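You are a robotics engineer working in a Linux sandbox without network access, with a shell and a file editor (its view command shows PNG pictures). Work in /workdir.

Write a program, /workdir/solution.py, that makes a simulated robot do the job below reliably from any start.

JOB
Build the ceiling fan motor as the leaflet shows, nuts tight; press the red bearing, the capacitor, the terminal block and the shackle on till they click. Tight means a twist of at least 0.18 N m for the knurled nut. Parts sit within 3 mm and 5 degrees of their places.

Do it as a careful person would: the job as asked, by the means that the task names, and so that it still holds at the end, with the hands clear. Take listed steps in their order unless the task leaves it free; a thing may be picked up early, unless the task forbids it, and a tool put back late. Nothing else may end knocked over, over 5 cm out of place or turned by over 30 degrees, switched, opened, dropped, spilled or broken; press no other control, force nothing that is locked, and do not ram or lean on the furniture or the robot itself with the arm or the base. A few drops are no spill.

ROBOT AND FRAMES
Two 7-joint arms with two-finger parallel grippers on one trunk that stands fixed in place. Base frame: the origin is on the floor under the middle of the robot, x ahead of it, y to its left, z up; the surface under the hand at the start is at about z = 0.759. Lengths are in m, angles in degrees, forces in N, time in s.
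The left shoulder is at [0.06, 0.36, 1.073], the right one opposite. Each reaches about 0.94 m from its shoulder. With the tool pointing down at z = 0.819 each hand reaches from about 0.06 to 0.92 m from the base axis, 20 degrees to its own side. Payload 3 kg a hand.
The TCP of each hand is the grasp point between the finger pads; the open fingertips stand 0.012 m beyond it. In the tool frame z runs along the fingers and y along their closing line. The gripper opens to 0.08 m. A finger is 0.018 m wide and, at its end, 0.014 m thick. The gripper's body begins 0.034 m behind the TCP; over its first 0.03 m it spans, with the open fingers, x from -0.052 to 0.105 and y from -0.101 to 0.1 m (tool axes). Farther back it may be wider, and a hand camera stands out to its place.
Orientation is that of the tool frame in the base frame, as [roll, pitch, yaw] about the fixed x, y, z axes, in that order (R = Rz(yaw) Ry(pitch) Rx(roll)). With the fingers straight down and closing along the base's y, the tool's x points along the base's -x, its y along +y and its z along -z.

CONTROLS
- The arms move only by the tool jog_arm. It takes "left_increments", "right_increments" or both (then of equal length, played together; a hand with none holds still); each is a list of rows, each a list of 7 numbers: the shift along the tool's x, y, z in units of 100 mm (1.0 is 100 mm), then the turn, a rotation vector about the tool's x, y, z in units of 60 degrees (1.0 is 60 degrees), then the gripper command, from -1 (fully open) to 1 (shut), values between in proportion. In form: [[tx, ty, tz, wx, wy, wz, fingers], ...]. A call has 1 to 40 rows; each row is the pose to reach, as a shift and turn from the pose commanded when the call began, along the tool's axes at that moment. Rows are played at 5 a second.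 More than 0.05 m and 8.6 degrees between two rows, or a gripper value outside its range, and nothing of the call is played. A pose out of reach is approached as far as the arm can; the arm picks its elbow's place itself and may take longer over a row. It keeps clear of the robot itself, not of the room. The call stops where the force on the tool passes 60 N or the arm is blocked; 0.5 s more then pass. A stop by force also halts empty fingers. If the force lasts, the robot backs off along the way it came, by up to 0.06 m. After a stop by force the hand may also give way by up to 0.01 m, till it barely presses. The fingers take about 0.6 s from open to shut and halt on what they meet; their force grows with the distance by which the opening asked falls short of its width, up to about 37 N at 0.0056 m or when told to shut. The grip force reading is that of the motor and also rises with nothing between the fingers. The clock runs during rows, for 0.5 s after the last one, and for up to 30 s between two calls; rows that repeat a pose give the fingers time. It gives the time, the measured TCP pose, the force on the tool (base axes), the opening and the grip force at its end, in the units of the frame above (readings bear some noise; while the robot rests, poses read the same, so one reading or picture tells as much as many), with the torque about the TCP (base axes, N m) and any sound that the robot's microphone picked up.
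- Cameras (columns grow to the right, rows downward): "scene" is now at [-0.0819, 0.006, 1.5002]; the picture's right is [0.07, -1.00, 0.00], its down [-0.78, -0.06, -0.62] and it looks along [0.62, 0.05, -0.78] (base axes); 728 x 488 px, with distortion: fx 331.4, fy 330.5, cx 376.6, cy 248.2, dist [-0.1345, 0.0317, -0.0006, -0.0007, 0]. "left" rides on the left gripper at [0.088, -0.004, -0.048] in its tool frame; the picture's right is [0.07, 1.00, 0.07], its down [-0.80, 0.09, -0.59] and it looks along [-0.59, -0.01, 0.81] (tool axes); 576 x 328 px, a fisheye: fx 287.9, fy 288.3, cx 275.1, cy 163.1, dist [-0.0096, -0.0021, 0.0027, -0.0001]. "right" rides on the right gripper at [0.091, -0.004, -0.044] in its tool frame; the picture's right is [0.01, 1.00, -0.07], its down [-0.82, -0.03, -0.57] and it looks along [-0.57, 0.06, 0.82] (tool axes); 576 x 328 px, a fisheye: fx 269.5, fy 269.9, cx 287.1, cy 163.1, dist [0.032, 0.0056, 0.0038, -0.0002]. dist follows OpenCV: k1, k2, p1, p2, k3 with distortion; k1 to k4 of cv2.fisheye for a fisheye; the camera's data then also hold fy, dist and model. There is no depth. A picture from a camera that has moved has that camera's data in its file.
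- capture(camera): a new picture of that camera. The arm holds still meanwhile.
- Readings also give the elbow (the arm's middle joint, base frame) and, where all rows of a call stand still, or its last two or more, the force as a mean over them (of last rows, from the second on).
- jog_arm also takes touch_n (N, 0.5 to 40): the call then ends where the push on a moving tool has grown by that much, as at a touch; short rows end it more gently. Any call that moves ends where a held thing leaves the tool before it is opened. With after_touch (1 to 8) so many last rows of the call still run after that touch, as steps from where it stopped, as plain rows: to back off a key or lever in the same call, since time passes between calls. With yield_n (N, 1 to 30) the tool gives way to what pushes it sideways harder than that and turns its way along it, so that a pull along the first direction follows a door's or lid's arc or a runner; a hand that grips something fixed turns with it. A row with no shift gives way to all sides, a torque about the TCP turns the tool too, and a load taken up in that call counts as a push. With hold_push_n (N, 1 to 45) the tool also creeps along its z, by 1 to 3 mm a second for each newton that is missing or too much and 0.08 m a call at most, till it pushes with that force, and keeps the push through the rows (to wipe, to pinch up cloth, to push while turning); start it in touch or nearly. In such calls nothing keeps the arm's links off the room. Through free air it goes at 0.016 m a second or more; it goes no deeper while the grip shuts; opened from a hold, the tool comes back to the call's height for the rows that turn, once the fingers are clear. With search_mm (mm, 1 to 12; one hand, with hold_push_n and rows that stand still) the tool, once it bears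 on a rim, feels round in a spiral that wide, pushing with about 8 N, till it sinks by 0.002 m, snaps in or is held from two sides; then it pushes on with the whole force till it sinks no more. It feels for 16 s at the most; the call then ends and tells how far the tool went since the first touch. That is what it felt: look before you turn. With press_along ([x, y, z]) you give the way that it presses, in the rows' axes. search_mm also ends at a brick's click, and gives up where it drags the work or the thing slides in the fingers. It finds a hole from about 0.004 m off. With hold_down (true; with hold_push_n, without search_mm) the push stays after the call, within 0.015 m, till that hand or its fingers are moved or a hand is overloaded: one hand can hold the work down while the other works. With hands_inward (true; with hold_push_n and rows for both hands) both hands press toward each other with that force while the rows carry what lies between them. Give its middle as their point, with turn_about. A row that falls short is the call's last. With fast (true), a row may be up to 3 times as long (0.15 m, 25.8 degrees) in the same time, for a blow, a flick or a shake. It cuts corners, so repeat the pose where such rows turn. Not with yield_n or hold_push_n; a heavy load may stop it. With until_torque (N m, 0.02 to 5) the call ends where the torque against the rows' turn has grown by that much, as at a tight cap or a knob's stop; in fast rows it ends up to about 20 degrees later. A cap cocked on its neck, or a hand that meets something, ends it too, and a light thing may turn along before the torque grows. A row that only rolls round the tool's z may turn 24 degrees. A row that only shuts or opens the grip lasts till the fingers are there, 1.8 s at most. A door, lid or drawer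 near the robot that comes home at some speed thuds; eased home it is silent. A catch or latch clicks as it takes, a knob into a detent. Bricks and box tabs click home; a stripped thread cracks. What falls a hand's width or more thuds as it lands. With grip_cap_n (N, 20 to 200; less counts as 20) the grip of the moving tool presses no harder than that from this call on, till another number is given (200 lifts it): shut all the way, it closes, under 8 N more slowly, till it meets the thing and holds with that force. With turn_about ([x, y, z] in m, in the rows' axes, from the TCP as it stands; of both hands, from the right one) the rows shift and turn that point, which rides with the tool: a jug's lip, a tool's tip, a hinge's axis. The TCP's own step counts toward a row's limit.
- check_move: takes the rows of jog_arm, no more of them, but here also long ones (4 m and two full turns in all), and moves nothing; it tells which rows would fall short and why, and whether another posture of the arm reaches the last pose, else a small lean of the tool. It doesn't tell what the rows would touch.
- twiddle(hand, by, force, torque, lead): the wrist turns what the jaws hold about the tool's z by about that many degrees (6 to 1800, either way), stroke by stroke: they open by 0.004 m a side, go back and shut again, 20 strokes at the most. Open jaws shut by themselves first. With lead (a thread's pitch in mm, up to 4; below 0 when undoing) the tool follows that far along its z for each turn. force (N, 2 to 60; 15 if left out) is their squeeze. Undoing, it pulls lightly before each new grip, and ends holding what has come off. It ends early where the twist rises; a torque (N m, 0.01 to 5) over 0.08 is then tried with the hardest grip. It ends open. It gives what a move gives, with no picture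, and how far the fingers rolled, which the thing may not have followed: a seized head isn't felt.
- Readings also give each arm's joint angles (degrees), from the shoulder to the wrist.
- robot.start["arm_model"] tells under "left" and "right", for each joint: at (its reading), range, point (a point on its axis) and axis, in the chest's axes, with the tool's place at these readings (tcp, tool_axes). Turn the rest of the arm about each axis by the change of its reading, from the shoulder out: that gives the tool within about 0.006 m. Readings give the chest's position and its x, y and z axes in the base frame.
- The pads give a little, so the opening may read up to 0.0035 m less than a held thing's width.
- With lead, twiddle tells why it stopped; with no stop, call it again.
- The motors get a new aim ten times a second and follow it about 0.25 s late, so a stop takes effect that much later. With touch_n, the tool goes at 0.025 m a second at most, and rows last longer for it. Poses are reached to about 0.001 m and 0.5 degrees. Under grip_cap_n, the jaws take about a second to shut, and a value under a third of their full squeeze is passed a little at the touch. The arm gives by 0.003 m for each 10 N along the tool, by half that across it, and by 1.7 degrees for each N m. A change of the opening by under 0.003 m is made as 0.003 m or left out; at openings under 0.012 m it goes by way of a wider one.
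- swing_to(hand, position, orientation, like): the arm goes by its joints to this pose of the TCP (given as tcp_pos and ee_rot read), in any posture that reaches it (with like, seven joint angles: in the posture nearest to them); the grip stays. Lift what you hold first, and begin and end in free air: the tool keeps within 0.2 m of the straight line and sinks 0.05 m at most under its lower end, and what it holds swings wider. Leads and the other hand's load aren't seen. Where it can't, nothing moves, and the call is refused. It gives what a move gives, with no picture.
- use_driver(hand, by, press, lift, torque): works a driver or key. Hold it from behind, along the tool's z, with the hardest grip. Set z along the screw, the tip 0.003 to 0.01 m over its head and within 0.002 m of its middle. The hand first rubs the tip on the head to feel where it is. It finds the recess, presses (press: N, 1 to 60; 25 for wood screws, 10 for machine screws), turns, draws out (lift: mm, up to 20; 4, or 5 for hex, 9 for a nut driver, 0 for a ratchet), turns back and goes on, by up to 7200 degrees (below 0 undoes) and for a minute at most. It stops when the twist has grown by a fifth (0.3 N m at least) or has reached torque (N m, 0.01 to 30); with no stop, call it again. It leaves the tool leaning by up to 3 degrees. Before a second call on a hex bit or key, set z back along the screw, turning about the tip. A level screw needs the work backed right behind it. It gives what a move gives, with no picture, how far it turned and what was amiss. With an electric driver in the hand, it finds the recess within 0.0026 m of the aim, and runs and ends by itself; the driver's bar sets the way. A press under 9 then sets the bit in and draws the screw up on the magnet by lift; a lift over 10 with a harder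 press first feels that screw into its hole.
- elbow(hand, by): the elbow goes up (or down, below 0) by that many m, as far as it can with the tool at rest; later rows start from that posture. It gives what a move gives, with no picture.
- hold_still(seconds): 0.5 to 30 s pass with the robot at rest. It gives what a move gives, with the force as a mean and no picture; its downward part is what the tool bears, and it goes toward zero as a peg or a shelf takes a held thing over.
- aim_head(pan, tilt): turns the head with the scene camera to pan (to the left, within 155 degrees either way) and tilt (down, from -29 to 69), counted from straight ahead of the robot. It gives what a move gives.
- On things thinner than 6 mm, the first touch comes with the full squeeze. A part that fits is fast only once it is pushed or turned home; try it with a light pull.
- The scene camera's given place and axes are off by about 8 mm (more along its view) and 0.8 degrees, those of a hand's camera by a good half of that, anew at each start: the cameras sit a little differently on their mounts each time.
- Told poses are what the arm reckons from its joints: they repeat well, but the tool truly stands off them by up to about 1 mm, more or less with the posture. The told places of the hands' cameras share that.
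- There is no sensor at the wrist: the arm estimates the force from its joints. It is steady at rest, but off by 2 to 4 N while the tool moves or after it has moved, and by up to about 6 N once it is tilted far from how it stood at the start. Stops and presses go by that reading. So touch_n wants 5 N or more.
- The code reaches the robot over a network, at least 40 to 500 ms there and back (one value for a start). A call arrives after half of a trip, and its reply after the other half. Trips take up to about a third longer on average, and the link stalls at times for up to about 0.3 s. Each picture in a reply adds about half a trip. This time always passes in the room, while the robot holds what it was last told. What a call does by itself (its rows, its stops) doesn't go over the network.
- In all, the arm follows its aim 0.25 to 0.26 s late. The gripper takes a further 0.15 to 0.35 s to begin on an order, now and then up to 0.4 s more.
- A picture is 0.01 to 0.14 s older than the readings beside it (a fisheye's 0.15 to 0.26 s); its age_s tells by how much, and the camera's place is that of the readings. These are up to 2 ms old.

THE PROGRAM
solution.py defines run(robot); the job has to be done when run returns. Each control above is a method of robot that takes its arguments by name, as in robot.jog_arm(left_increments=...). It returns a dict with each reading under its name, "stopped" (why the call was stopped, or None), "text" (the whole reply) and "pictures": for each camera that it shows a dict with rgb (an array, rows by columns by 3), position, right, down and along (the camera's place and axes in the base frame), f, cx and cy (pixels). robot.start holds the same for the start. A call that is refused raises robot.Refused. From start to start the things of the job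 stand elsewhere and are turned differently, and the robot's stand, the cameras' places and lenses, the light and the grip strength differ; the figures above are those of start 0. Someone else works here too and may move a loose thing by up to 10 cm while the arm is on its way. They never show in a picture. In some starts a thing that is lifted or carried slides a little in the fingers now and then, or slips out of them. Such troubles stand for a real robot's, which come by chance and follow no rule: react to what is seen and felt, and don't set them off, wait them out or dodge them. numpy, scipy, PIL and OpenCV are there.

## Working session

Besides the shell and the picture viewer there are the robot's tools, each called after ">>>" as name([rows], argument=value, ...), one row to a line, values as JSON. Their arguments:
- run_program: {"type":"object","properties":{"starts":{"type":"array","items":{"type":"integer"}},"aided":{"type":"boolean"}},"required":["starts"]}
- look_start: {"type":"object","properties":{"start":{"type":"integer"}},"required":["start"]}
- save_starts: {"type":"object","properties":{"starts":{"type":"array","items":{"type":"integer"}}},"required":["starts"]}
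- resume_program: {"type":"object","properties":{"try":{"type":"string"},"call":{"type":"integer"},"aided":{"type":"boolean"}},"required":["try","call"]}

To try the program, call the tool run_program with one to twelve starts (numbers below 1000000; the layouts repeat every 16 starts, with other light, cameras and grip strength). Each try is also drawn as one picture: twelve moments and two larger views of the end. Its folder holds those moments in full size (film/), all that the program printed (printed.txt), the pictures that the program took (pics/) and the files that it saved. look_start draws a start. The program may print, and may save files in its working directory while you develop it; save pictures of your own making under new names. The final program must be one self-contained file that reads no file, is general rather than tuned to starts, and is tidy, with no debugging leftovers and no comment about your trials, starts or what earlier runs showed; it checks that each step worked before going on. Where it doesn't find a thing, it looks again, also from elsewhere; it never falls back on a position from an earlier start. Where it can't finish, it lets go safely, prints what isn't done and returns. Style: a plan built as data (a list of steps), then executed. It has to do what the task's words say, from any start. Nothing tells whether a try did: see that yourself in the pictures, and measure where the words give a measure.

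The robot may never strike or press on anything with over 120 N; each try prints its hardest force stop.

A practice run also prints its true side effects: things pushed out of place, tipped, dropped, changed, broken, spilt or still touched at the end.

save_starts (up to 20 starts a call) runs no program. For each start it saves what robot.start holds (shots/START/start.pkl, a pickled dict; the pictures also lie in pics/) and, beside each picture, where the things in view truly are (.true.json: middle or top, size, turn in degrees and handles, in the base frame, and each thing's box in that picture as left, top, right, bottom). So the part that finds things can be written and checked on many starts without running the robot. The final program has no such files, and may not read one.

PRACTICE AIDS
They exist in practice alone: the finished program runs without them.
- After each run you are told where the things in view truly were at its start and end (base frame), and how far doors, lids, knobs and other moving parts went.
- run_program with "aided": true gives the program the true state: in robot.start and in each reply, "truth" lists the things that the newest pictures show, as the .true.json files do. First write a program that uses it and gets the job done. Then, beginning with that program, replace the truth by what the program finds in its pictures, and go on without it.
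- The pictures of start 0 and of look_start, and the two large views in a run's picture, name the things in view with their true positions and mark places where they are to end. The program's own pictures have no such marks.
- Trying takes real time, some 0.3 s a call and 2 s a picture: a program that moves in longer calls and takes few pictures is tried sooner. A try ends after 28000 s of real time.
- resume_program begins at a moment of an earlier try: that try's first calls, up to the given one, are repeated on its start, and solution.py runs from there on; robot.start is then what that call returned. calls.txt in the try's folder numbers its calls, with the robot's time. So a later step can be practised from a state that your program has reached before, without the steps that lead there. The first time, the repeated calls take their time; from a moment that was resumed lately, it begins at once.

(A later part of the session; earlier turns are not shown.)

View /workdir/v/a.png

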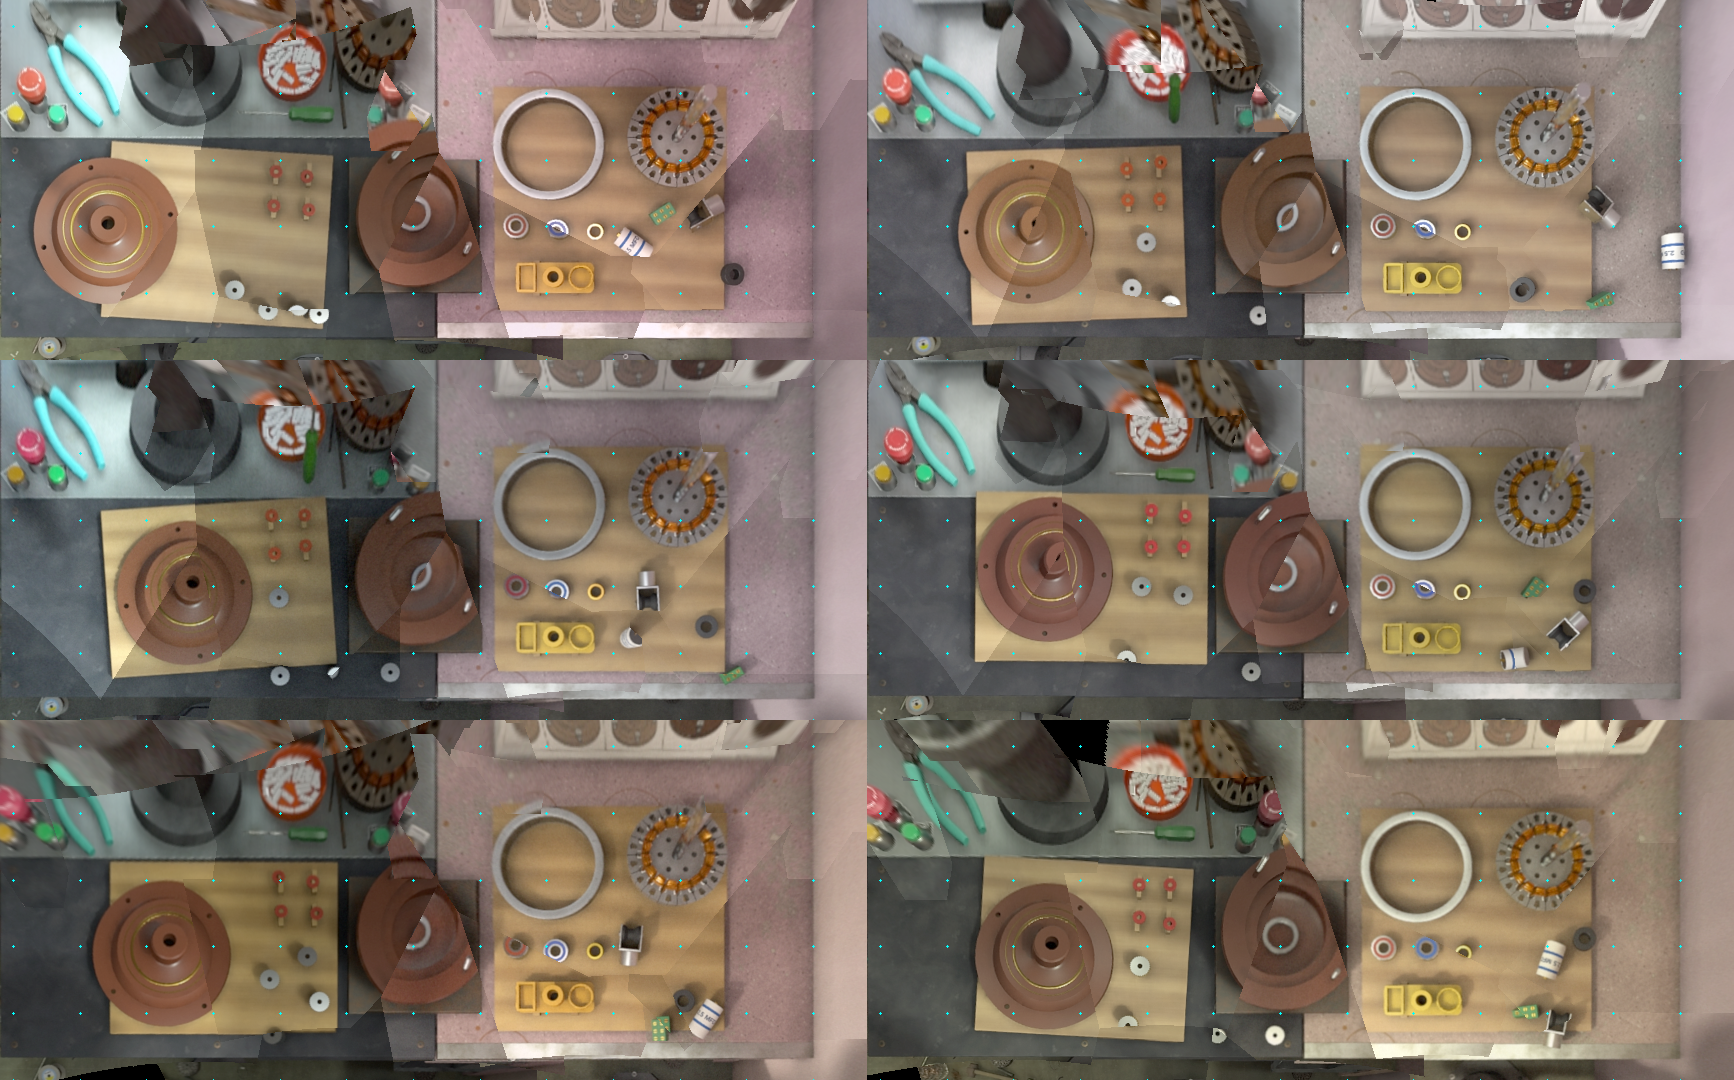

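```bash
cd /workdir && ls . src exp data && cat build.sh x.sh && wc -l src/*.py && cat src/a_head.py src/b_model.py src/b_parts.py
```

```text
.:
build.sh
cal0.py
dat.py
data
dims.py
exp
geo.py
items.pkl
lib.py
meas0.py
mont.py
pics
prep.py
runs
shots
solution.py
src
start0
t1.py
t2.py
t3.py
t4.py
t5.py
t6.py
t7.py
v
v0.pkl
wb.py
x.sh
zoom.py

data:
B.pkl
s0.pkl
s1.pkl
s10.pkl
s11.pkl
s12.pkl
s13.pkl
s14.pkl
s15.pkl
s2.pkl
s3.pkl
s4.pkl
s5.pkl
s6.pkl
s7.pkl
s8.pkl
s9.pkl

exp:
common.py
e1.py
e10.py
e11.py
e12.py
e2.py
e3.py
e4.py
e5.py
e6.py
e7.py
e8.py
e9.py

src:
a_head.py
b_model.py
b_parts.py
base0.py
c_picture.py
d_vision.py
d_wide.py
e_arm.py
survey.py
cd /workdir; cat src/a_head.py src/b_model.py src/b_parts.py src/c_picture.py src/d_*.py src/e_arm.py $(ls src/[f-m]_*.py 2>/dev/null) > lib.py
cd /workdir; ./build.sh; cat lib.py exp/common.py exp/$1.py > solution.py
  108 src/a_head.py
  199 src/b_model.py
   55 src/b_parts.py
   26 src/base0.py
  158 src/c_picture.py
   84 src/d_vision.py
   73 src/d_wide.py
  126 src/e_arm.py
   33 src/survey.py
  862 total
"""Builds the ceiling fan motor in the order of its leaflet.

Both hand cameras are calibrated on the spot. Every part is then found by fitting a
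small solid model of it to the pictures, taken with a grasp that clears its neighbours,
stood upright if need be, put in its place by sight and touch, and checked there.

Lengths are in metres and angles in degrees. The bench frame has its origin in the
middle of the lower housing's flange, x pointing away from the robot and z up.
"""
import itertools
from dataclasses import dataclass, field
from functools import cached_property

import cv2
import numpy as np
from scipy.ndimage import maximum_filter
from scipy.optimize import least_squares
from scipy.spatial.transform import Rotation

MM = 1e-3
X, Y, Z = np.eye(3)


class Trouble(Exception):
    """An action did not work; its step may be tried again."""


# ------------------------------------------------------------------------- geometry

def unit(v):
    return v / (np.linalg.norm(v, axis=-1, keepdims=True) + 1e-15)


def turn(axis, degrees):
    """Matrix of a turn about a unit axis."""
    return cv2.Rodrigues(np.asarray(axis, float) * np.radians(degrees))[0]


def turn_vector(rot):
    """Axis times angle of a rotation matrix."""
    return Rotation.from_matrix(rot).as_rotvec(degrees=True)


def angle_between(a, b):
    return np.degrees(np.arctan2(np.linalg.norm(np.cross(a, b)), np.dot(a, b)))


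def turn_onto(a, b):
    """The shortest turn that takes direction a to direction b."""
    return turn(unit(np.cross(a, b + 1e-6 * np.array([1, 2, 3]))), angle_between(a, b))


def wrap(angle, period=360.0):
    return (angle + period / 2) % period - period / 2


def heading(v):
    return np.degrees(np.arctan2(v[1], v[0]))


def spokes(count):
    """Unit vectors spread evenly round the z axis."""
    angles = 2 * np.pi * np.arange(count) / count
    return np.c_[np.cos(angles), np.sin(angles), np.zeros(count)]


class Pose:
    """A rigid transform."""

    def __init__(self, pos=(0, 0, 0), rot=None):
        self.pos = np.array(pos, float)
        self.rot = np.eye(3) if rot is None else np.array(rot, float)

    def __matmul__(self, other):
        return Pose(self.apply(other.pos), self.rot @ other.rot)

    def inverse(self):
        return Pose(-self.pos @ self.rot, self.rot.T)

    def apply(self, points):
        return np.asarray(points) @ self.rot.T + self.pos

    def local(self, points):
        return (np.asarray(points) - self.pos) @ self.rot

    def shifted(self, by):
        return Pose(self.pos + by, self.rot)

    def turned(self, rot, about=(0, 0, 0)):
        """Turned in the outer frame's axes, about a point given in its own."""
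        return Pose(self.apply(about) - rot @ self.rot @ about, rot @ self.rot)

    def at_height(self, z):
        return self.shifted((z - self.pos[2]) * Z)

    @property
    def axis(self):
        return self.rot[:, 2]

    @property
    def tilt(self):
        return angle_between(self.axis, Z)

    @property
    def yaw(self):
        return heading(self.rot[:, 0])


# ------------------------------------------------------------------------- solids

@dataclass(eq=False)
class Solid:
    """A box, or a cylinder along its own z. Paint is seen but takes up no room."""
    pose: Pose
    half: np.ndarray
    round: bool = False
    bore: float = 0.0
    colour: str = ""
    paint: bool = False
    sharp: bool = True

    def moved(self, pose):
        return Solid(pose @ self.pose, self.half, self.round, self.bore)

    def edges(self, spacing):
        """Points on the sharp edges, and the edges' directions there."""
        points, tangents = [], []
        if self.round:
            for radius, z in itertools.product({self.half[0], self.bore} - {0}, {-self.half[2], self.half[2]}):
                out = spokes(max(12, int(2 * np.pi * radius / spacing)))
                points.append(out * radius + z * Z)
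                tangents.append(np.cross(Z, out))
        else:
            for axis, a, b in itertools.product(range(3), (-1, 1), (-1, 1)):
                count = int(2 * self.half[axis] / spacing) if self.half[axis] > 2 * MM else 0
                along = (2 * np.arange(count) + 1) / max(count, 1) - 1
                points.append(np.roll(np.c_[along, np.full(count, a), np.full(count, b)], axis, 1) * self.half)
                tangents.append(np.tile(np.eye(3)[axis], (count, 1)))
        return self.pose.apply(np.vstack(points)), np.vstack(tangents) @ self.pose.rot.T

    def outline(self, eye, spacing):
        """Points on a cylinder's two side lines as seen from eye, and their direction."""
        seen = self.pose.local(eye)
        spread = np.arccos(min(1.0, self.half[0] / (np.hypot(*seen[:2]) + 1e-9)))
        angles = np.arctan2(seen[1], seen[0]) + np.array([-spread, spread])
        count = int(2 * self.half[2] / spacing) if spread > 0.8 else 0
        heights = ((2 * np.arange(count) + 1) / max(count, 1) - 1) * self.half[2]
        sides = np.c_[np.cos(angles), np.sin(angles), np.zeros(2)] * self.half[0]
        points = (sides[:, None] + heights[:, None] * Z).reshape(-1, 3)
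        return self.pose.apply(points), np.tile(self.pose.axis, (len(points), 1))

    def surface(self, spacing, inset=0.0):
        """Points spread over the outer faces, that far from their edges."""
        def spread(low, high):
            if high - low <= 2 * inset:
                return np.array([(low + high) / 2])
            return np.linspace(low + inset, high - inset, int(np.ceil((high - low - 2 * inset) / spacing)) + 1)

        if self.round:
            radius, _, height = self.half
            rings = [(r, z) for r in spread(self.bore, radius) for z in {-height, height}]
            rings += [(radius, z) for z in spread(-height, height) if height]
            return self.pose.apply(np.vstack([spokes(int(2 * np.pi * r / spacing) + 2) * r + z * Z for r, z in rings]))
        faces = []
        for axis in range(3):
            ticks = [(-h, h) if k == axis else spread(-h, h) for k, h in enumerate(self.half)]
            faces.append(np.stack(np.meshgrid(*ticks), -1).reshape(-1, 3))
        return self.pose.apply(np.vstack(faces))

    def distance(self, points):
        """How far points are outside the solid; below zero inside it."""
        p = self.pose.local(points)
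        if self.round:
            radius = np.hypot(p[..., 0], p[..., 1])
            radial = np.maximum(radius - self.half[0], self.bore - radius if self.bore else -1)
            out = np.stack([radial, np.abs(p[..., 2]) - self.half[2]], -1)
        else:
            out = np.abs(p) - self.half
        return np.linalg.norm(np.maximum(out, 0), axis=-1) + np.minimum(out.max(-1), 0)

    def hides(self, points, eye, margin=-0.15 * MM):
        """Which points the solid, grown by margin, hides from eye."""
        start = self.pose.local(points)
        ray = self.pose.local(eye) - start + 1e-12
        half = self.half + margin
        first = 2 if self.round else 0
        one, other = ((side * half - start)[..., first:] / ray[..., first:] for side in (-1, 1))
        enter, leave = np.maximum(np.minimum(one, other).max(-1), 0), np.minimum(np.maximum(one, other).min(-1), 1)
        if not self.round:
            return enter < leave
        a, b, c = ((u[..., :2] * v[..., :2]).sum(-1) for u, v in ((ray, ray), (ray, start), (start, start)))
        root = np.sqrt(np.maximum(b * b - a * (c - half[0] ** 2), 0))
        enter, leave = np.maximum(enter, (-b - root) / a), np.minimum(leave, (-b + root) / a)
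        widest = np.maximum(*(a * t * t + 2 * b * t + c for t in (enter, leave)))
        return (enter < leave) & (widest > (self.bore - margin) ** 2 * bool(self.bore))


def tube(radius, low, high, colour="", bore=0.0, at=(0, 0), **traits):
    """An upright cylinder, given in millimetres."""
    return Solid(Pose(np.array([*at, (low + high) / 2]) * MM), np.array([radius, radius, (high - low) / 2]) * MM,
                 True, bore * MM, colour, **traits)


def roller(radius, low, high, z, colour="", **traits):
    """A cylinder along x, given in millimetres."""
    solid = tube(radius, low, high, colour, **traits)
    solid.pose = Pose(z * MM * Z, turn(Y, 90)) @ solid.pose
    return solid


def disc(radius, z, colour="", **traits):
    """A round mark on a level face, given in millimetres."""
    return tube(radius, z, z, colour, paint=True, **traits)


def box(xs, ys, zs, colour="", **traits):
    """A box between bounds given in millimetres."""
    low, high = np.sort([xs, ys, zs], axis=1).T * MM
    return Solid(Pose((low + high) / 2), (high - low) / 2, colour=colour, **traits)


def thinned(points, most):
    """At most that many of the points, evenly drawn."""
    return points[np.unique((np.arange(most) * 0.618034 % 1 * len(points)).astype(int))] if len(points) > most else points


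@dataclass(eq=False)
class Shape:
    """What a kind of part looks like. Its origin is under its middle, with z up as it is fitted.

    period: the turn about z after which it looks the same (0 if it is round).
    flips: whether it is the same upside down.
    sides: its other directions that may point up while it lies on the bench.
    """
    name: str
    solids: list
    period: float = 0.0
    flips: bool = False
    sides: tuple = ()

    @cached_property
    def body(self):
        return [s for s in self.solids if not s.paint]

    @cached_property
    def skin(self):
        return np.vstack([s.surface(max(4 * MM, s.half[0] / 10)) for s in self.body])

    @cached_property
    def height(self):
        return self.skin[:, 2].max()

    @cached_property
    def radius(self):
        return np.linalg.norm(self.skin[:, :2], axis=1).max()

    @cached_property
    def middle(self):
        return self.height / 2 * Z

    @cached_property
    def spacing(self):
        return np.clip(self.radius / 14, 1.5 * MM, 4 * MM)

    @cached_property
    def sharp_edges(self):
        """Edge points and directions, without those that lie flush in a face or inside the body."""
        kept = []
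        for solid in self.solids:
            if solid.sharp:
                points, tangents = solid.edges(self.spacing)
                across = unit(np.cross(tangents, [0.36, 0.48, 0.8]))
                probes = points + 0.2 * MM * np.tensordot(spokes(16)[:, :2], [across, np.cross(tangents, across)], 1)
                filled = np.any([s.distance(probes) < 0 for s in self.body], axis=0).mean(0)
                kept.append(np.c_[points, tangents][filled < (0.6 if solid.paint else 0.4)])
        return np.vstack(kept)

    @cached_property
    def patches(self):
        """Surface points by colour."""
        patches = {}
        for k, solid in enumerate(self.solids):
            if solid.colour:
                points = solid.surface(1.5 * self.spacing, inset=1.6 * MM)
                for other in self.body:
                    points = points[other.distance(points) > -0.1 * MM]
                for other in self.solids[k + 1:]:
                    points = points[other.distance(points) > 1 * MM]
                patches[solid.colour] = np.vstack([patches.get(solid.colour, np.empty((0, 3))), points])
        return {colour: thinned(points, 90) for colour, points in patches.items()}

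    def lying(self, rot, spot):
        """The pose with that orientation in which it rests on a level face, its middle over spot."""
        middle = rot @ self.middle
        return Pose(spot - np.array([*middle[:2], (self.skin @ rot[2]).min()]), rot)

    def seen_from(self, eye):
        """The edges and the coloured points that are not hidden from eye by the part itself."""
        outlines = [np.hstack(s.outline(eye, self.spacing)) for s in self.body if s.round and s.sharp]
        groups = [np.vstack([self.sharp_edges, *outlines]), *self.patches.values()]
        points = np.vstack([g[:, :3] for g in groups])
        hidden = np.any([s.hides(points, eye) for s in self.body], axis=0)
        hidden = np.split(hidden, np.cumsum([len(g) for g in groups])[:-1])
        edges, *patches = (g[~h] for g, h in zip(groups, hidden))
        return edges, {c: p for c, p in zip(self.patches, patches) if len(p)}


# ------------------------------------------------------------------------- the parts

STUD_CIRCLE = 92.0
STUDS = [STUD_CIRCLE * np.array([x, y]) / np.sqrt(2) for x, y in ((1, -1), (-1, 1), (1, 1), (-1, -1))]


def bearing(colour):
    seals = [disc(14.35, z, colour, bore=10.3) for z in (0, 10)]
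    return Shape(f"{colour} bearing", [tube(17.5, 0, 10, bore=7.4), *seals], flips=True, sides=(X,))


HOUSING = Shape("lower housing", period=90, solids=[
    tube(103, -7, 0, "brown", bore=76.5), tube(80, -28, -7, bore=59, sharp=False), disc(59, -7),
    tube(80, -30, -28, sharp=False), tube(23.75, -28, -19.5, "grey", bore=18.1),
    *(tube(3, 0, 24.5, at=stud) for stud in STUDS)])
RED_BEARING, BLUE_BEARING = bearing("red"), bearing("blue")
ROTOR = Shape("rotor ring", [tube(76, 0, 16, bore=64.5), disc(76, 16, "grey", bore=64.5, sharp=False)], flips=True)
STATOR = Shape("stator", solids=[
    tube(63, 17, 30.5), tube(46, 30.5, 34, "copper", bore=34.5), disc(33, 30.5, "grey", bore=12, sharp=False),
    tube(7, 0, 117.5), tube(5.7, 117.5, 119.5)])
SPACER = Shape("brass spacer", [tube(11.5, 0, 11, "yellow", bore=7.5)], flips=True, sides=(X,))
COVER = Shape("upper cover", period=90, solids=[
    tube(103, 0, 5.8, "brown", bore=76), disc(79, 5.8), disc(48, 20, "yellow", bore=47.5, sharp=False),
    *(tube(79 - rise, 5.8, 9 + rise, bore=8.3, sharp=False) for rise in (0, 3, 6, 9)),
    tube(23, 22, 36.5, "brown", bore=8.3), tube(21.3, 18, 38, bore=8.3, sharp=False), disc(8.3, 38),
    *(disc(3.6, 5.8, at=stud) for stud in STUDS)])
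WASHER = Shape("washer", [tube(9, 0, 2, "red", bore=3.5)], flips=True)
NUT = Shape("nut", sides=(X, -Z), solids=[
    tube(6.6, 0, 11.3), tube(12.6, 11.3, 23), *(disc(12.6, z, "grey", sharp=False) for z in (11.3, 23)),
    *(disc(3, z, "black") for z in (0, 23))])
COLLAR = Shape("collar", [tube(16, 0, 14, "black", bore=7.5)], flips=True, sides=(X,))
CARRIER = Shape("carrier", period=360, solids=[
    box((-53.7, 53.7), (-21, 21), (0, 4), "yellow"), tube(13.3, 4, 20.8, "yellow", bore=7.4),
    tube(17, 4, 10.2, "yellow", bore=14.1, at=(35.3, 0)),
    box((-49.8, -47), (-19.5, 19.5), (4, 10)), box((-27.8, -25), (-19.5, 19.5), (4, 10)),
    box((-47, -27.8), (-19.5, -16.5), (4, 10)), box((-47, -27.8), (16.5, 19.5), (4, 10))])
BLOCK = Shape("terminal block", period=180, sides=(X, Y, -Z), solids=[
    box((-8.8, 8.8), (-15.7, 15.7), (0, 17.7), "green"),
    *(disc(2.8, 17.7, "yellow", at=(x, y), sharp=False) for x in (-4.5, 4.5) for y in (-10, 0, 10))])
CAPACITOR = Shape("capacitor", sides=(X, -Z), solids=[
    tube(13.5, 0, 46.3, "white"), *(tube(13.5, z, z + 3.2, "blue", paint=True) for z in (13, 35.2)),
    disc(11.6, 46.3, "black")])
SHACKLE = Shape("shackle", period=180, sides=(Y, X, -Z), solids=[
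    tube(12, 0, 20), box((-14.5, 14.5), (-12.5, 12.5), (20, 22.5)),
    box((-14.5, -12.5), (-12.5, 12.5), (22.5, 54)), box((12.5, 14.5), (-12.5, 12.5), (22.5, 54)),
    roller(8, -8, 8, 42, "black"), roller(12, -12, -8, 42, "black"), roller(12, 8, 12, 42, "black")])


def finger_solids(gap):
    """Both fingers at an opening, in the tool frame."""
    inner = gap / 2 / MM
    links = (((-9, 9), (0, 14), (-6, 12)), ((-10, 10), (7, 20), (-15, -6)), ((-11, 11), (9, 26), (-34, -15)))
    return [box(xs, side * (inner + np.array(ys)), zs) for side in (-1, 1) for xs, ys, zs in links]
```

```bash
cd /workdir && cat src/c_picture.py src/d_vision.py src/d_wide.py
```

```text
# ------------------------------------------------------------------------- pictures

# Hue and its half-width, then the rise and fall of saturation and of relative brightness.
ANY = (-2, -1, 98, 99)
COLOURS = {
    "red": (0, 26, (0.25, 0.4, 2, 3), ANY),
    "brown": (8, 28, (0.2, 0.35, 2, 3), ANY),
    "copper": (25, 24, (0.55, 0.7, 2, 3), ANY),
    "yellow": (45, 32, (0.48, 0.62, 2, 3), ANY),
    "green": (135, 80, (0.15, 0.3, 2, 3), ANY),
    "blue": (222, 50, (0.15, 0.3, 2, 3), ANY),
    "white": (0, 999, (-2, -1, 0.16, 0.3), (0.7, 1.1, 98, 99)),
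    "grey": (0, 999, (-2, -1, 0.12, 0.25), (0.45, 0.85, 98, 99)),
    "black": (0, 999, (-2, -1, 0.35, 0.6), (-2, -1, 0.5, 0.8)),
}


def sample(image, pixels):
    """An image's values at pixels of any array shape; zero outside it."""
    flat = np.asarray(pixels, np.float32).reshape(-1, 2)
    padded = np.resize(flat, (len(flat) // 256 + 1, 256, 2))
    values = cv2.remap(image, padded, None, cv2.INTER_LINEAR).reshape(-1, *image.shape[2:])
    return values[:len(flat)].reshape(*np.shape(pixels)[:-1], *image.shape[2:])


class Picture:
    """A hand camera's picture, with the camera's and the tool's pose."""

    def __init__(self, data, mount_error, tool, gap, white=(1, 1, 1)):
        self.rgb = np.ascontiguousarray(data["rgb"], dtype=np.uint8)
        axes = np.column_stack([data["right"], data["down"], data["along"]])
        self.told = Pose(data["position"], Rotation.from_matrix(axes).as_matrix())
        self.pose = self.told @ mount_error
        self.focal = np.array([data["f"], data.get("fy", data["f"])])
        self.centre = np.array([data["cx"], data["cy"]])
        self.dist = np.asarray(data["dist"], float)
        self.tool, self.white = tool, np.float32(white)
        self._likeness = {}
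        self.fingers = [s.moved(tool) for s in finger_solids(gap)]
        face = grid([9.5 * MM], np.outer((-1, 1), gap / 2 + np.array([14, 16]) * MM).ravel(), np.array([-14, -12]) * MM)
        self.finger_tint = unit(np.median(sample(self.rgb, self.project(tool.apply(face.reshape(-1, 3)))), axis=0) + 1)

    def _stretch(self, angle):
        a, k = angle * angle, self.dist
        return 1 + a * (k[0] + a * (k[1] + a * (k[2] + a * k[3])))

    def project(self, points):
        """Pixels of base-frame points, by the fisheye model."""
        c = self.pose.local(points)
        radius = np.hypot(c[..., 0], c[..., 1]) + 1e-12
        angle = np.minimum(np.arctan2(radius, c[..., 2]), 1.6)
        return c[..., :2] * (angle * self._stretch(angle) / radius)[..., None] * self.focal + self.centre

    def bearings(self, pixels):
        """Unit directions of pixels, in the camera's axes."""
        flat = (np.asarray(pixels, float) - self.centre) / self.focal
        radius = angle = np.linalg.norm(flat, axis=-1, keepdims=True) + 1e-12
        for _ in range(10):
            angle = radius / self._stretch(np.minimum(angle, 1.4))
        return np.concatenate([flat / radius * np.sin(angle), np.cos(angle)], -1)

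    def shows(self, pixels):
        """Which pixels lie inside the picture."""
        return sample(self.inside, pixels) > 0.99

    def sees(self, points, blockers=()):
        """Which points lie inside the picture, hidden neither by a finger nor by a blocker."""
        seen = self.shows(self.project(points))
        for solid in self.fingers:
            seen &= ~solid.hides(points, self.pose.pos, 1 * MM)
        for solid in blockers:
            seen &= ~solid.hides(points, self.pose.pos, -0.8 * MM)
        return seen

    def edge_pixels(self, points, tangents):
        """Pixels of edge points, and the edges' unit normals in the picture."""
        pixels = self.project(points)
        along = unit(self.project(points + 0.1 * MM * tangents) - pixels)
        return pixels, along[..., ::-1] * (1, -1)

    @cached_property
    def inside(self):
        rows, columns = np.indices(self.rgb.shape[:2])
        off_axis = np.hypot(columns - self.centre[0], rows - self.centre[1]) / self.focal[0]
        return np.pad(off_axis[3:-3, 3:-3] < 1.05, 3).astype(np.float32)

    @cached_property
    def slopes(self):
        """Products of the colour gradients (xx, yy, xy), in units of the picture's grain."""
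        smooth = cv2.GaussianBlur(np.log(self.rgb.astype(np.float32) + 25), (0, 0), 0.7)
        gx, gy = cv2.Scharr(smooth, -1, 1, 0, scale=1 / 32), cv2.Scharr(smooth, -1, 0, 1, scale=1 / 32)
        slopes = np.dstack([(gx * gx).sum(2), (gy * gy).sum(2), (gx * gy).sum(2)])
        return slopes / np.float32(5 * np.median(slopes[::3, ::3, 0] + slopes[::3, ::3, 1]) + 1e-3)

    @cached_property
    def grain(self):
        """Edge direction as a doubled-angle vector whose length nears 1 on a clear edge."""
        xx, yy, xy = cv2.split(self.slopes)
        return cv2.GaussianBlur(np.dstack([xx - yy, 2 * xy]) / (xx + yy + 1)[..., None], (0, 0), 0.7)

    @cached_property
    def tones(self):
        """Hue, saturation, and brightness against the picture's mean."""
        balanced = cv2.GaussianBlur(self.rgb / self.white, (0, 0), 0.7)
        hue, saturation, value = cv2.split(cv2.cvtColor(balanced, cv2.COLOR_RGB2HSV))
        return hue, saturation, value / np.float32(value.mean())

    def likeness(self, colour, pixels):
        """How well pixels match a named colour, from 0 to 1."""
        if colour not in self._likeness:
            hue, saturation, value = self.tones
            middle, width, saturations, values = COLOURS[colour]
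            match = np.clip(2 - 2 * np.abs(wrap(hue - middle)) / width, 0, 1)
            match = match * np.interp(saturation, saturations, (0, 1, 1, 0)) * np.interp(value, values, (0, 1, 1, 0))
            self._likeness[colour] = match.astype(np.float32)
        return sample(self._likeness[colour], pixels)


def find_mount_error(pictures):
    """The pose of a camera relative to its told pose, from features seen in several pictures."""
    sift, matcher = cv2.SIFT_create(900, contrastThreshold=0.015), cv2.BFMatcher()
    features = []
    for picture in pictures:
        points, codes = sift.detectAndCompute(cv2.cvtColor(picture.rgb, cv2.COLOR_RGB2GRAY), None)
        features.append((picture.bearings(np.array([p.pt for p in points]) - 0.25), codes))
    index, bearings = [], []
    for i, j in itertools.combinations(range(len(pictures)), 2):
        for best, second in matcher.knnMatch(features[i][1], features[j][1], k=2):
            a, b = features[i][0][best.queryIdx], features[j][0][best.trainIdx]
            rides_along = np.linalg.norm(a - b) < 0.01
            if best.distance < 0.75 * second.distance and not rides_along:
                index.append((i, j))
                bearings.append((a, b))
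    index, bearings = np.array(index), np.array(bearings)
    rots = np.array([p.told.rot for p in pictures])[index]
    places = np.array([p.told.pos for p in pictures])[index]

    def as_pose(x):
        return Pose(x[:3], cv2.Rodrigues(x[3:])[0])

    def misses(x):
        """How far the two rays of each match pass each other, in about pixels."""
        error = as_pose(x)
        rays = np.einsum("nkij,nkj->nki", rots, bearings @ error.rot.T)
        base = np.diff(places + rots @ error.pos, axis=1)
        scale = np.sqrt((np.cross(rays, base) ** 2).sum((1, 2)))
        return (np.cross(rays[:, 0], rays[:, 1]) * base[:, 0]).sum(1) / scale * pictures[0].focal[0]

    x = np.zeros(6)
    for limit, softness in ((20, 3), (4, 0.7), (1.2, 0.3)):
        good = np.abs(misses(x)) < limit
        x = least_squares(lambda v: misses(v)[good], x, loss="cauchy", f_scale=softness, x_scale=0.01).x
    print("calibration", good.sum(), len(good), np.median(np.abs(misses(x)[good])).round(3), (x[:3] / MM).round(2), np.degrees(x[3:]).round(3))  # DEV
    if good.sum() < 100:
        raise Trouble("too few features to calibrate the camera")
    return as_pose(x)


# ------------------------------------------------------------------------- finding parts

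FREE, LEVEL, SLIDE = (0, 1, 2, 3, 4, 5), (0, 1, 2, 5), (0, 1, 5)  # of three shifts and three turns
COARSE, FINE = (5, 4, 3, 2, 2, 1.5), (2, 1.5, 1.5)  # how far edges are sought in each round, in pixels


def grid(*ticks):
    return np.stack(np.meshgrid(*ticks, indexing="ij"), -1)


def edge_match(picture, pixels, normals):
    """How clearly the picture has an edge with that normal at each pixel, up to 1."""
    grain = sample(picture.grain, pixels)
    nx, ny = normals[..., 0], normals[..., 1]
    return grain[..., 0] * (nx * nx - ny * ny) + grain[..., 1] * 2 * nx * ny


def match(shape, pose, pictures, shifts=np.zeros((1, 3)), blockers=()):
    """How well the pictures show the shape at a pose, up to 1, for each of some small shifts."""
    total, weight = np.zeros(len(shifts)), 0.0
    middle = pose.apply(shape.middle)
    for picture in pictures:
        edges, patches = shape.seen_from(pose.local(picture.pose.pos))
        groups = [thinned(edges, 140), *(thinned(p, 24) for p in patches.values())]
        seen = picture.sees(pose.apply(np.vstack([g[:, :3] for g in groups])), blockers)
        seen = np.split(seen, np.cumsum([len(g) for g in groups])[:-1])
        share = seen[0].mean()
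        if share < 0.2:
            continue
        edges, *points = (g[s] for g, s in zip(groups, seen))
        slide = (picture.project(middle + shifts) - picture.project(middle))[:, None]
        pixels, normals = picture.edge_pixels(pose.apply(edges[:, :3]), edges[:, 3:] @ pose.rot.T)
        outline = edge_match(picture, pixels + slide, normals).mean(1)
        tints = [picture.likeness(colour, picture.project(pose.apply(p)) + slide).mean(1)
                 for colour, p in zip(patches, points) if len(p)]
        total += share * np.maximum(outline, 0) * (0.3 + 0.7 * np.mean(tints, axis=0) if tints else 0.7)
        weight += share
    return total / max(weight, 0.3)


def find_edges(picture, pixels, normals, reach):
    """How far along each normal the nearest clear edge lies, in pixels, and how much it counts."""
    steps = np.arange(-np.ceil(2 * reach) - 1, np.ceil(2 * reach) + 2) / 2
    slopes = sample(picture.slopes, pixels[:, None] + normals[:, None] * steps[:, None])
    nx, ny = normals[:, :1], normals[:, 1:]
    power = np.maximum(slopes[..., 0] * nx * nx + slopes[..., 1] * ny * ny + 2 * slopes[..., 2] * nx * ny, 0)
    clarity = (power / (slopes[..., 0] + slopes[..., 1] + 1))[:, 1:-1] ** 2
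    before, here, after = (np.sqrt(power[:, k:len(steps) - 2 + k]) for k in range(3))
    peaks = (here >= before) & (here > after)
    best = np.arange(len(pixels)), np.argmax(peaks * clarity * here ** 0.3 * np.exp(-(steps[1:-1] / reach) ** 2), 1)
    between = (before - after)[best] / np.minimum((before - 2 * here + after)[best], -1e-6) / 4
    return steps[1:-1][best[1]] + np.clip(between, -0.25, 0.25), (peaks * clarity)[best]


def fit(shape, pose, pictures, freedom=FREE, reaches=COARSE, blockers=()):
    """The pose nearby at which the shape's edges lie best on those in the pictures."""
    freedom = list(freedom)
    for reach in reaches:
        middle, rows, misses, weights = pose.apply(shape.middle), [], [], []
        for picture in pictures:
            edges = shape.seen_from(pose.local(picture.pose.pos))[0]
            edges = edges[picture.sees(pose.apply(edges[:, :3]), blockers)]
            if len(edges) < 8:
                continue
            points = pose.apply(edges[:, :3])
            pixels, normals = picture.edge_pixels(points, edges[:, 3:] @ pose.rot.T)
            miss, weight = find_edges(picture, pixels, normals, reach)
            moved = picture.project(points[:, None] + MM * np.eye(3)) - pixels[:, None]
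            pull = (moved * normals[:, None]).sum(2)
            rows.append(np.c_[pull, np.cross(points - middle, pull) / shape.radius])
            misses.append(miss)
            weights.append(weight)
        if not rows:
            break
        rows, misses, weights = np.vstack(rows)[:, freedom], np.concatenate(misses), np.concatenate(weights)
        step = np.zeros(6)
        for _ in range(4):
            weighted = rows.T * weights / (1 + ((misses - rows @ step[freedom]) / (0.35 * reach)) ** 2)
            step[freedom] = np.linalg.solve(weighted @ rows + 0.3 * np.eye(len(freedom)), weighted @ misses)
        rot = cv2.Rodrigues(step[3:] * MM / shape.radius)[0] @ pose.rot
        pose = Pose(middle + step[:3] * MM - rot @ shape.middle, rot)
    return pose


def likely_spots(shape, pictures, cells, count):
    """The cells of a level grid whose colours most suggest that the shape lies there."""
    pitch = np.linalg.norm(cells[0, 1] - cells[0, 0])
    best = np.zeros(cells.shape[:2], np.float32)
    for up in (Z, *shape.sides):
        pose = shape.lying(turn_onto(up, Z), np.zeros(3))
        patches = shape.seen_from(pose.local(Z))[1]
        scores = []
        for colour, points in patches.items():
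            points = pose.apply(points)
            pixels = [picture.project(cells + points[:, 2].mean() * Z) for picture in pictures]
            likeness = sum(picture.likeness(colour, p) * picture.shows(p) for picture, p in zip(pictures, pixels))
            likeness /= np.maximum(sum(picture.shows(p) for picture, p in zip(pictures, pixels)), 1)
            radii = np.linalg.norm(points[:, :2], axis=1) / pitch
            inside, around = (cv2.filter2D(likeness, -1, rings(r)) for r in (radii, radii.max() + np.arange(3, 7)))
            scores.append(inside - 0.8 * around)
        best = np.maximum(best, np.average(scores, 0, [np.sqrt(len(p)) for p in patches.values()]) if scores else 0)
    peaks = (best == maximum_filter(best, int(1.5 * shape.radius / pitch))) & (best > 0.04)
    return cells[peaks][np.argsort(-best[peaks])[:count]]


def rings(radii):
    """A filter kernel that averages over circles of those radii."""
    size = int(radii.max()) + 1
    points = np.multiply.outer(radii, spokes(8 * size)).reshape(-1, 3)
    kernel = np.histogram2d(points[:, 0], points[:, 1], np.arange(-size - 0.5, size + 1))[0]
    return kernel / kernel.sum()


def closest_views(pictures, point, count=3):
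    showing = [picture for picture in pictures if picture.sees(point[None])[0]]
    return sorted(showing, key=lambda picture: np.linalg.norm(picture.pose.pos - point))[:count]


def steady(shape, pose, pictures, floors=(), blockers=()):
    """Fits a pose, keeping it level, and on one of the floors, where it nearly is so."""
    pose = fit(shape, pose, pictures, blockers=blockers)
    ups = [Z, -Z, *((X, -X, Y, -Y) if shape.period else [unit(pose.rot[2] * (1, 1, 0))])]
    up = max((pose.rot @ up for up in ups), key=lambda v: v[2])
    if angle_between(up, Z) > np.degrees(1.5 * MM / shape.radius):
        return pose
    pose = pose.turned(turn_onto(up, Z), about=shape.middle)
    pose = fit(shape, pose, pictures, LEVEL, FINE, blockers)
    for floor in floors:
        drop = pose.apply(shape.skin)[:, 2].min() - floor
        if abs(drop) < 1.2 * MM:
            return fit(shape, pose.shifted(-drop * Z), pictures, SLIDE, FINE, blockers)
    return pose


def recognise(shape, spot, pictures, floors, blockers=()):
    """The score and pose of the likeliest way that the shape lies near a spot."""
    pictures = closest_views(pictures, spot)

    def ranked(poses, shifts):
        scores = [match(shape, pose, pictures, shifts) for pose in poses]
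        found = [(s.max(), pose.shifted(shifts[s.argmax()])) for s, pose in zip(scores, poses)]
        return [pose for _, pose in sorted(found, key=lambda f: -f[0])]

    poses = []
    for up in (Z, *shape.sides):
        span = shape.period if up[2] else 180 if shape.flips else 360
        for yaw in np.arange(0, max(span, 1), min(15, np.degrees(5 * MM / shape.radius))):
            poses.append(shape.lying(turn(Z, yaw) @ turn_onto(up, Z), spot))
    wide, near = np.arange(-10, 11, 2) * MM, np.arange(-4.5, 5, 1.5) * MM
    poses = ranked(poses, grid(wide, wide, np.array(floors) - spot[2]).reshape(-1, 3))[:3]
    leaning = [pose.turned(turn(axis, min(22, np.degrees(8 * MM / shape.radius))), about=shape.middle)
               for pose in poses[:2] for axis in spokes(8)]
    poses += ranked(leaning, grid(near, near, 2 * near[2:5]).reshape(-1, 3))[:2]
    poses = [steady(shape, pose, pictures, floors) for pose in poses]
    return max(((match(shape, pose, pictures, blockers=blockers)[0], pose) for pose in poses), key=lambda f: f[0])
```

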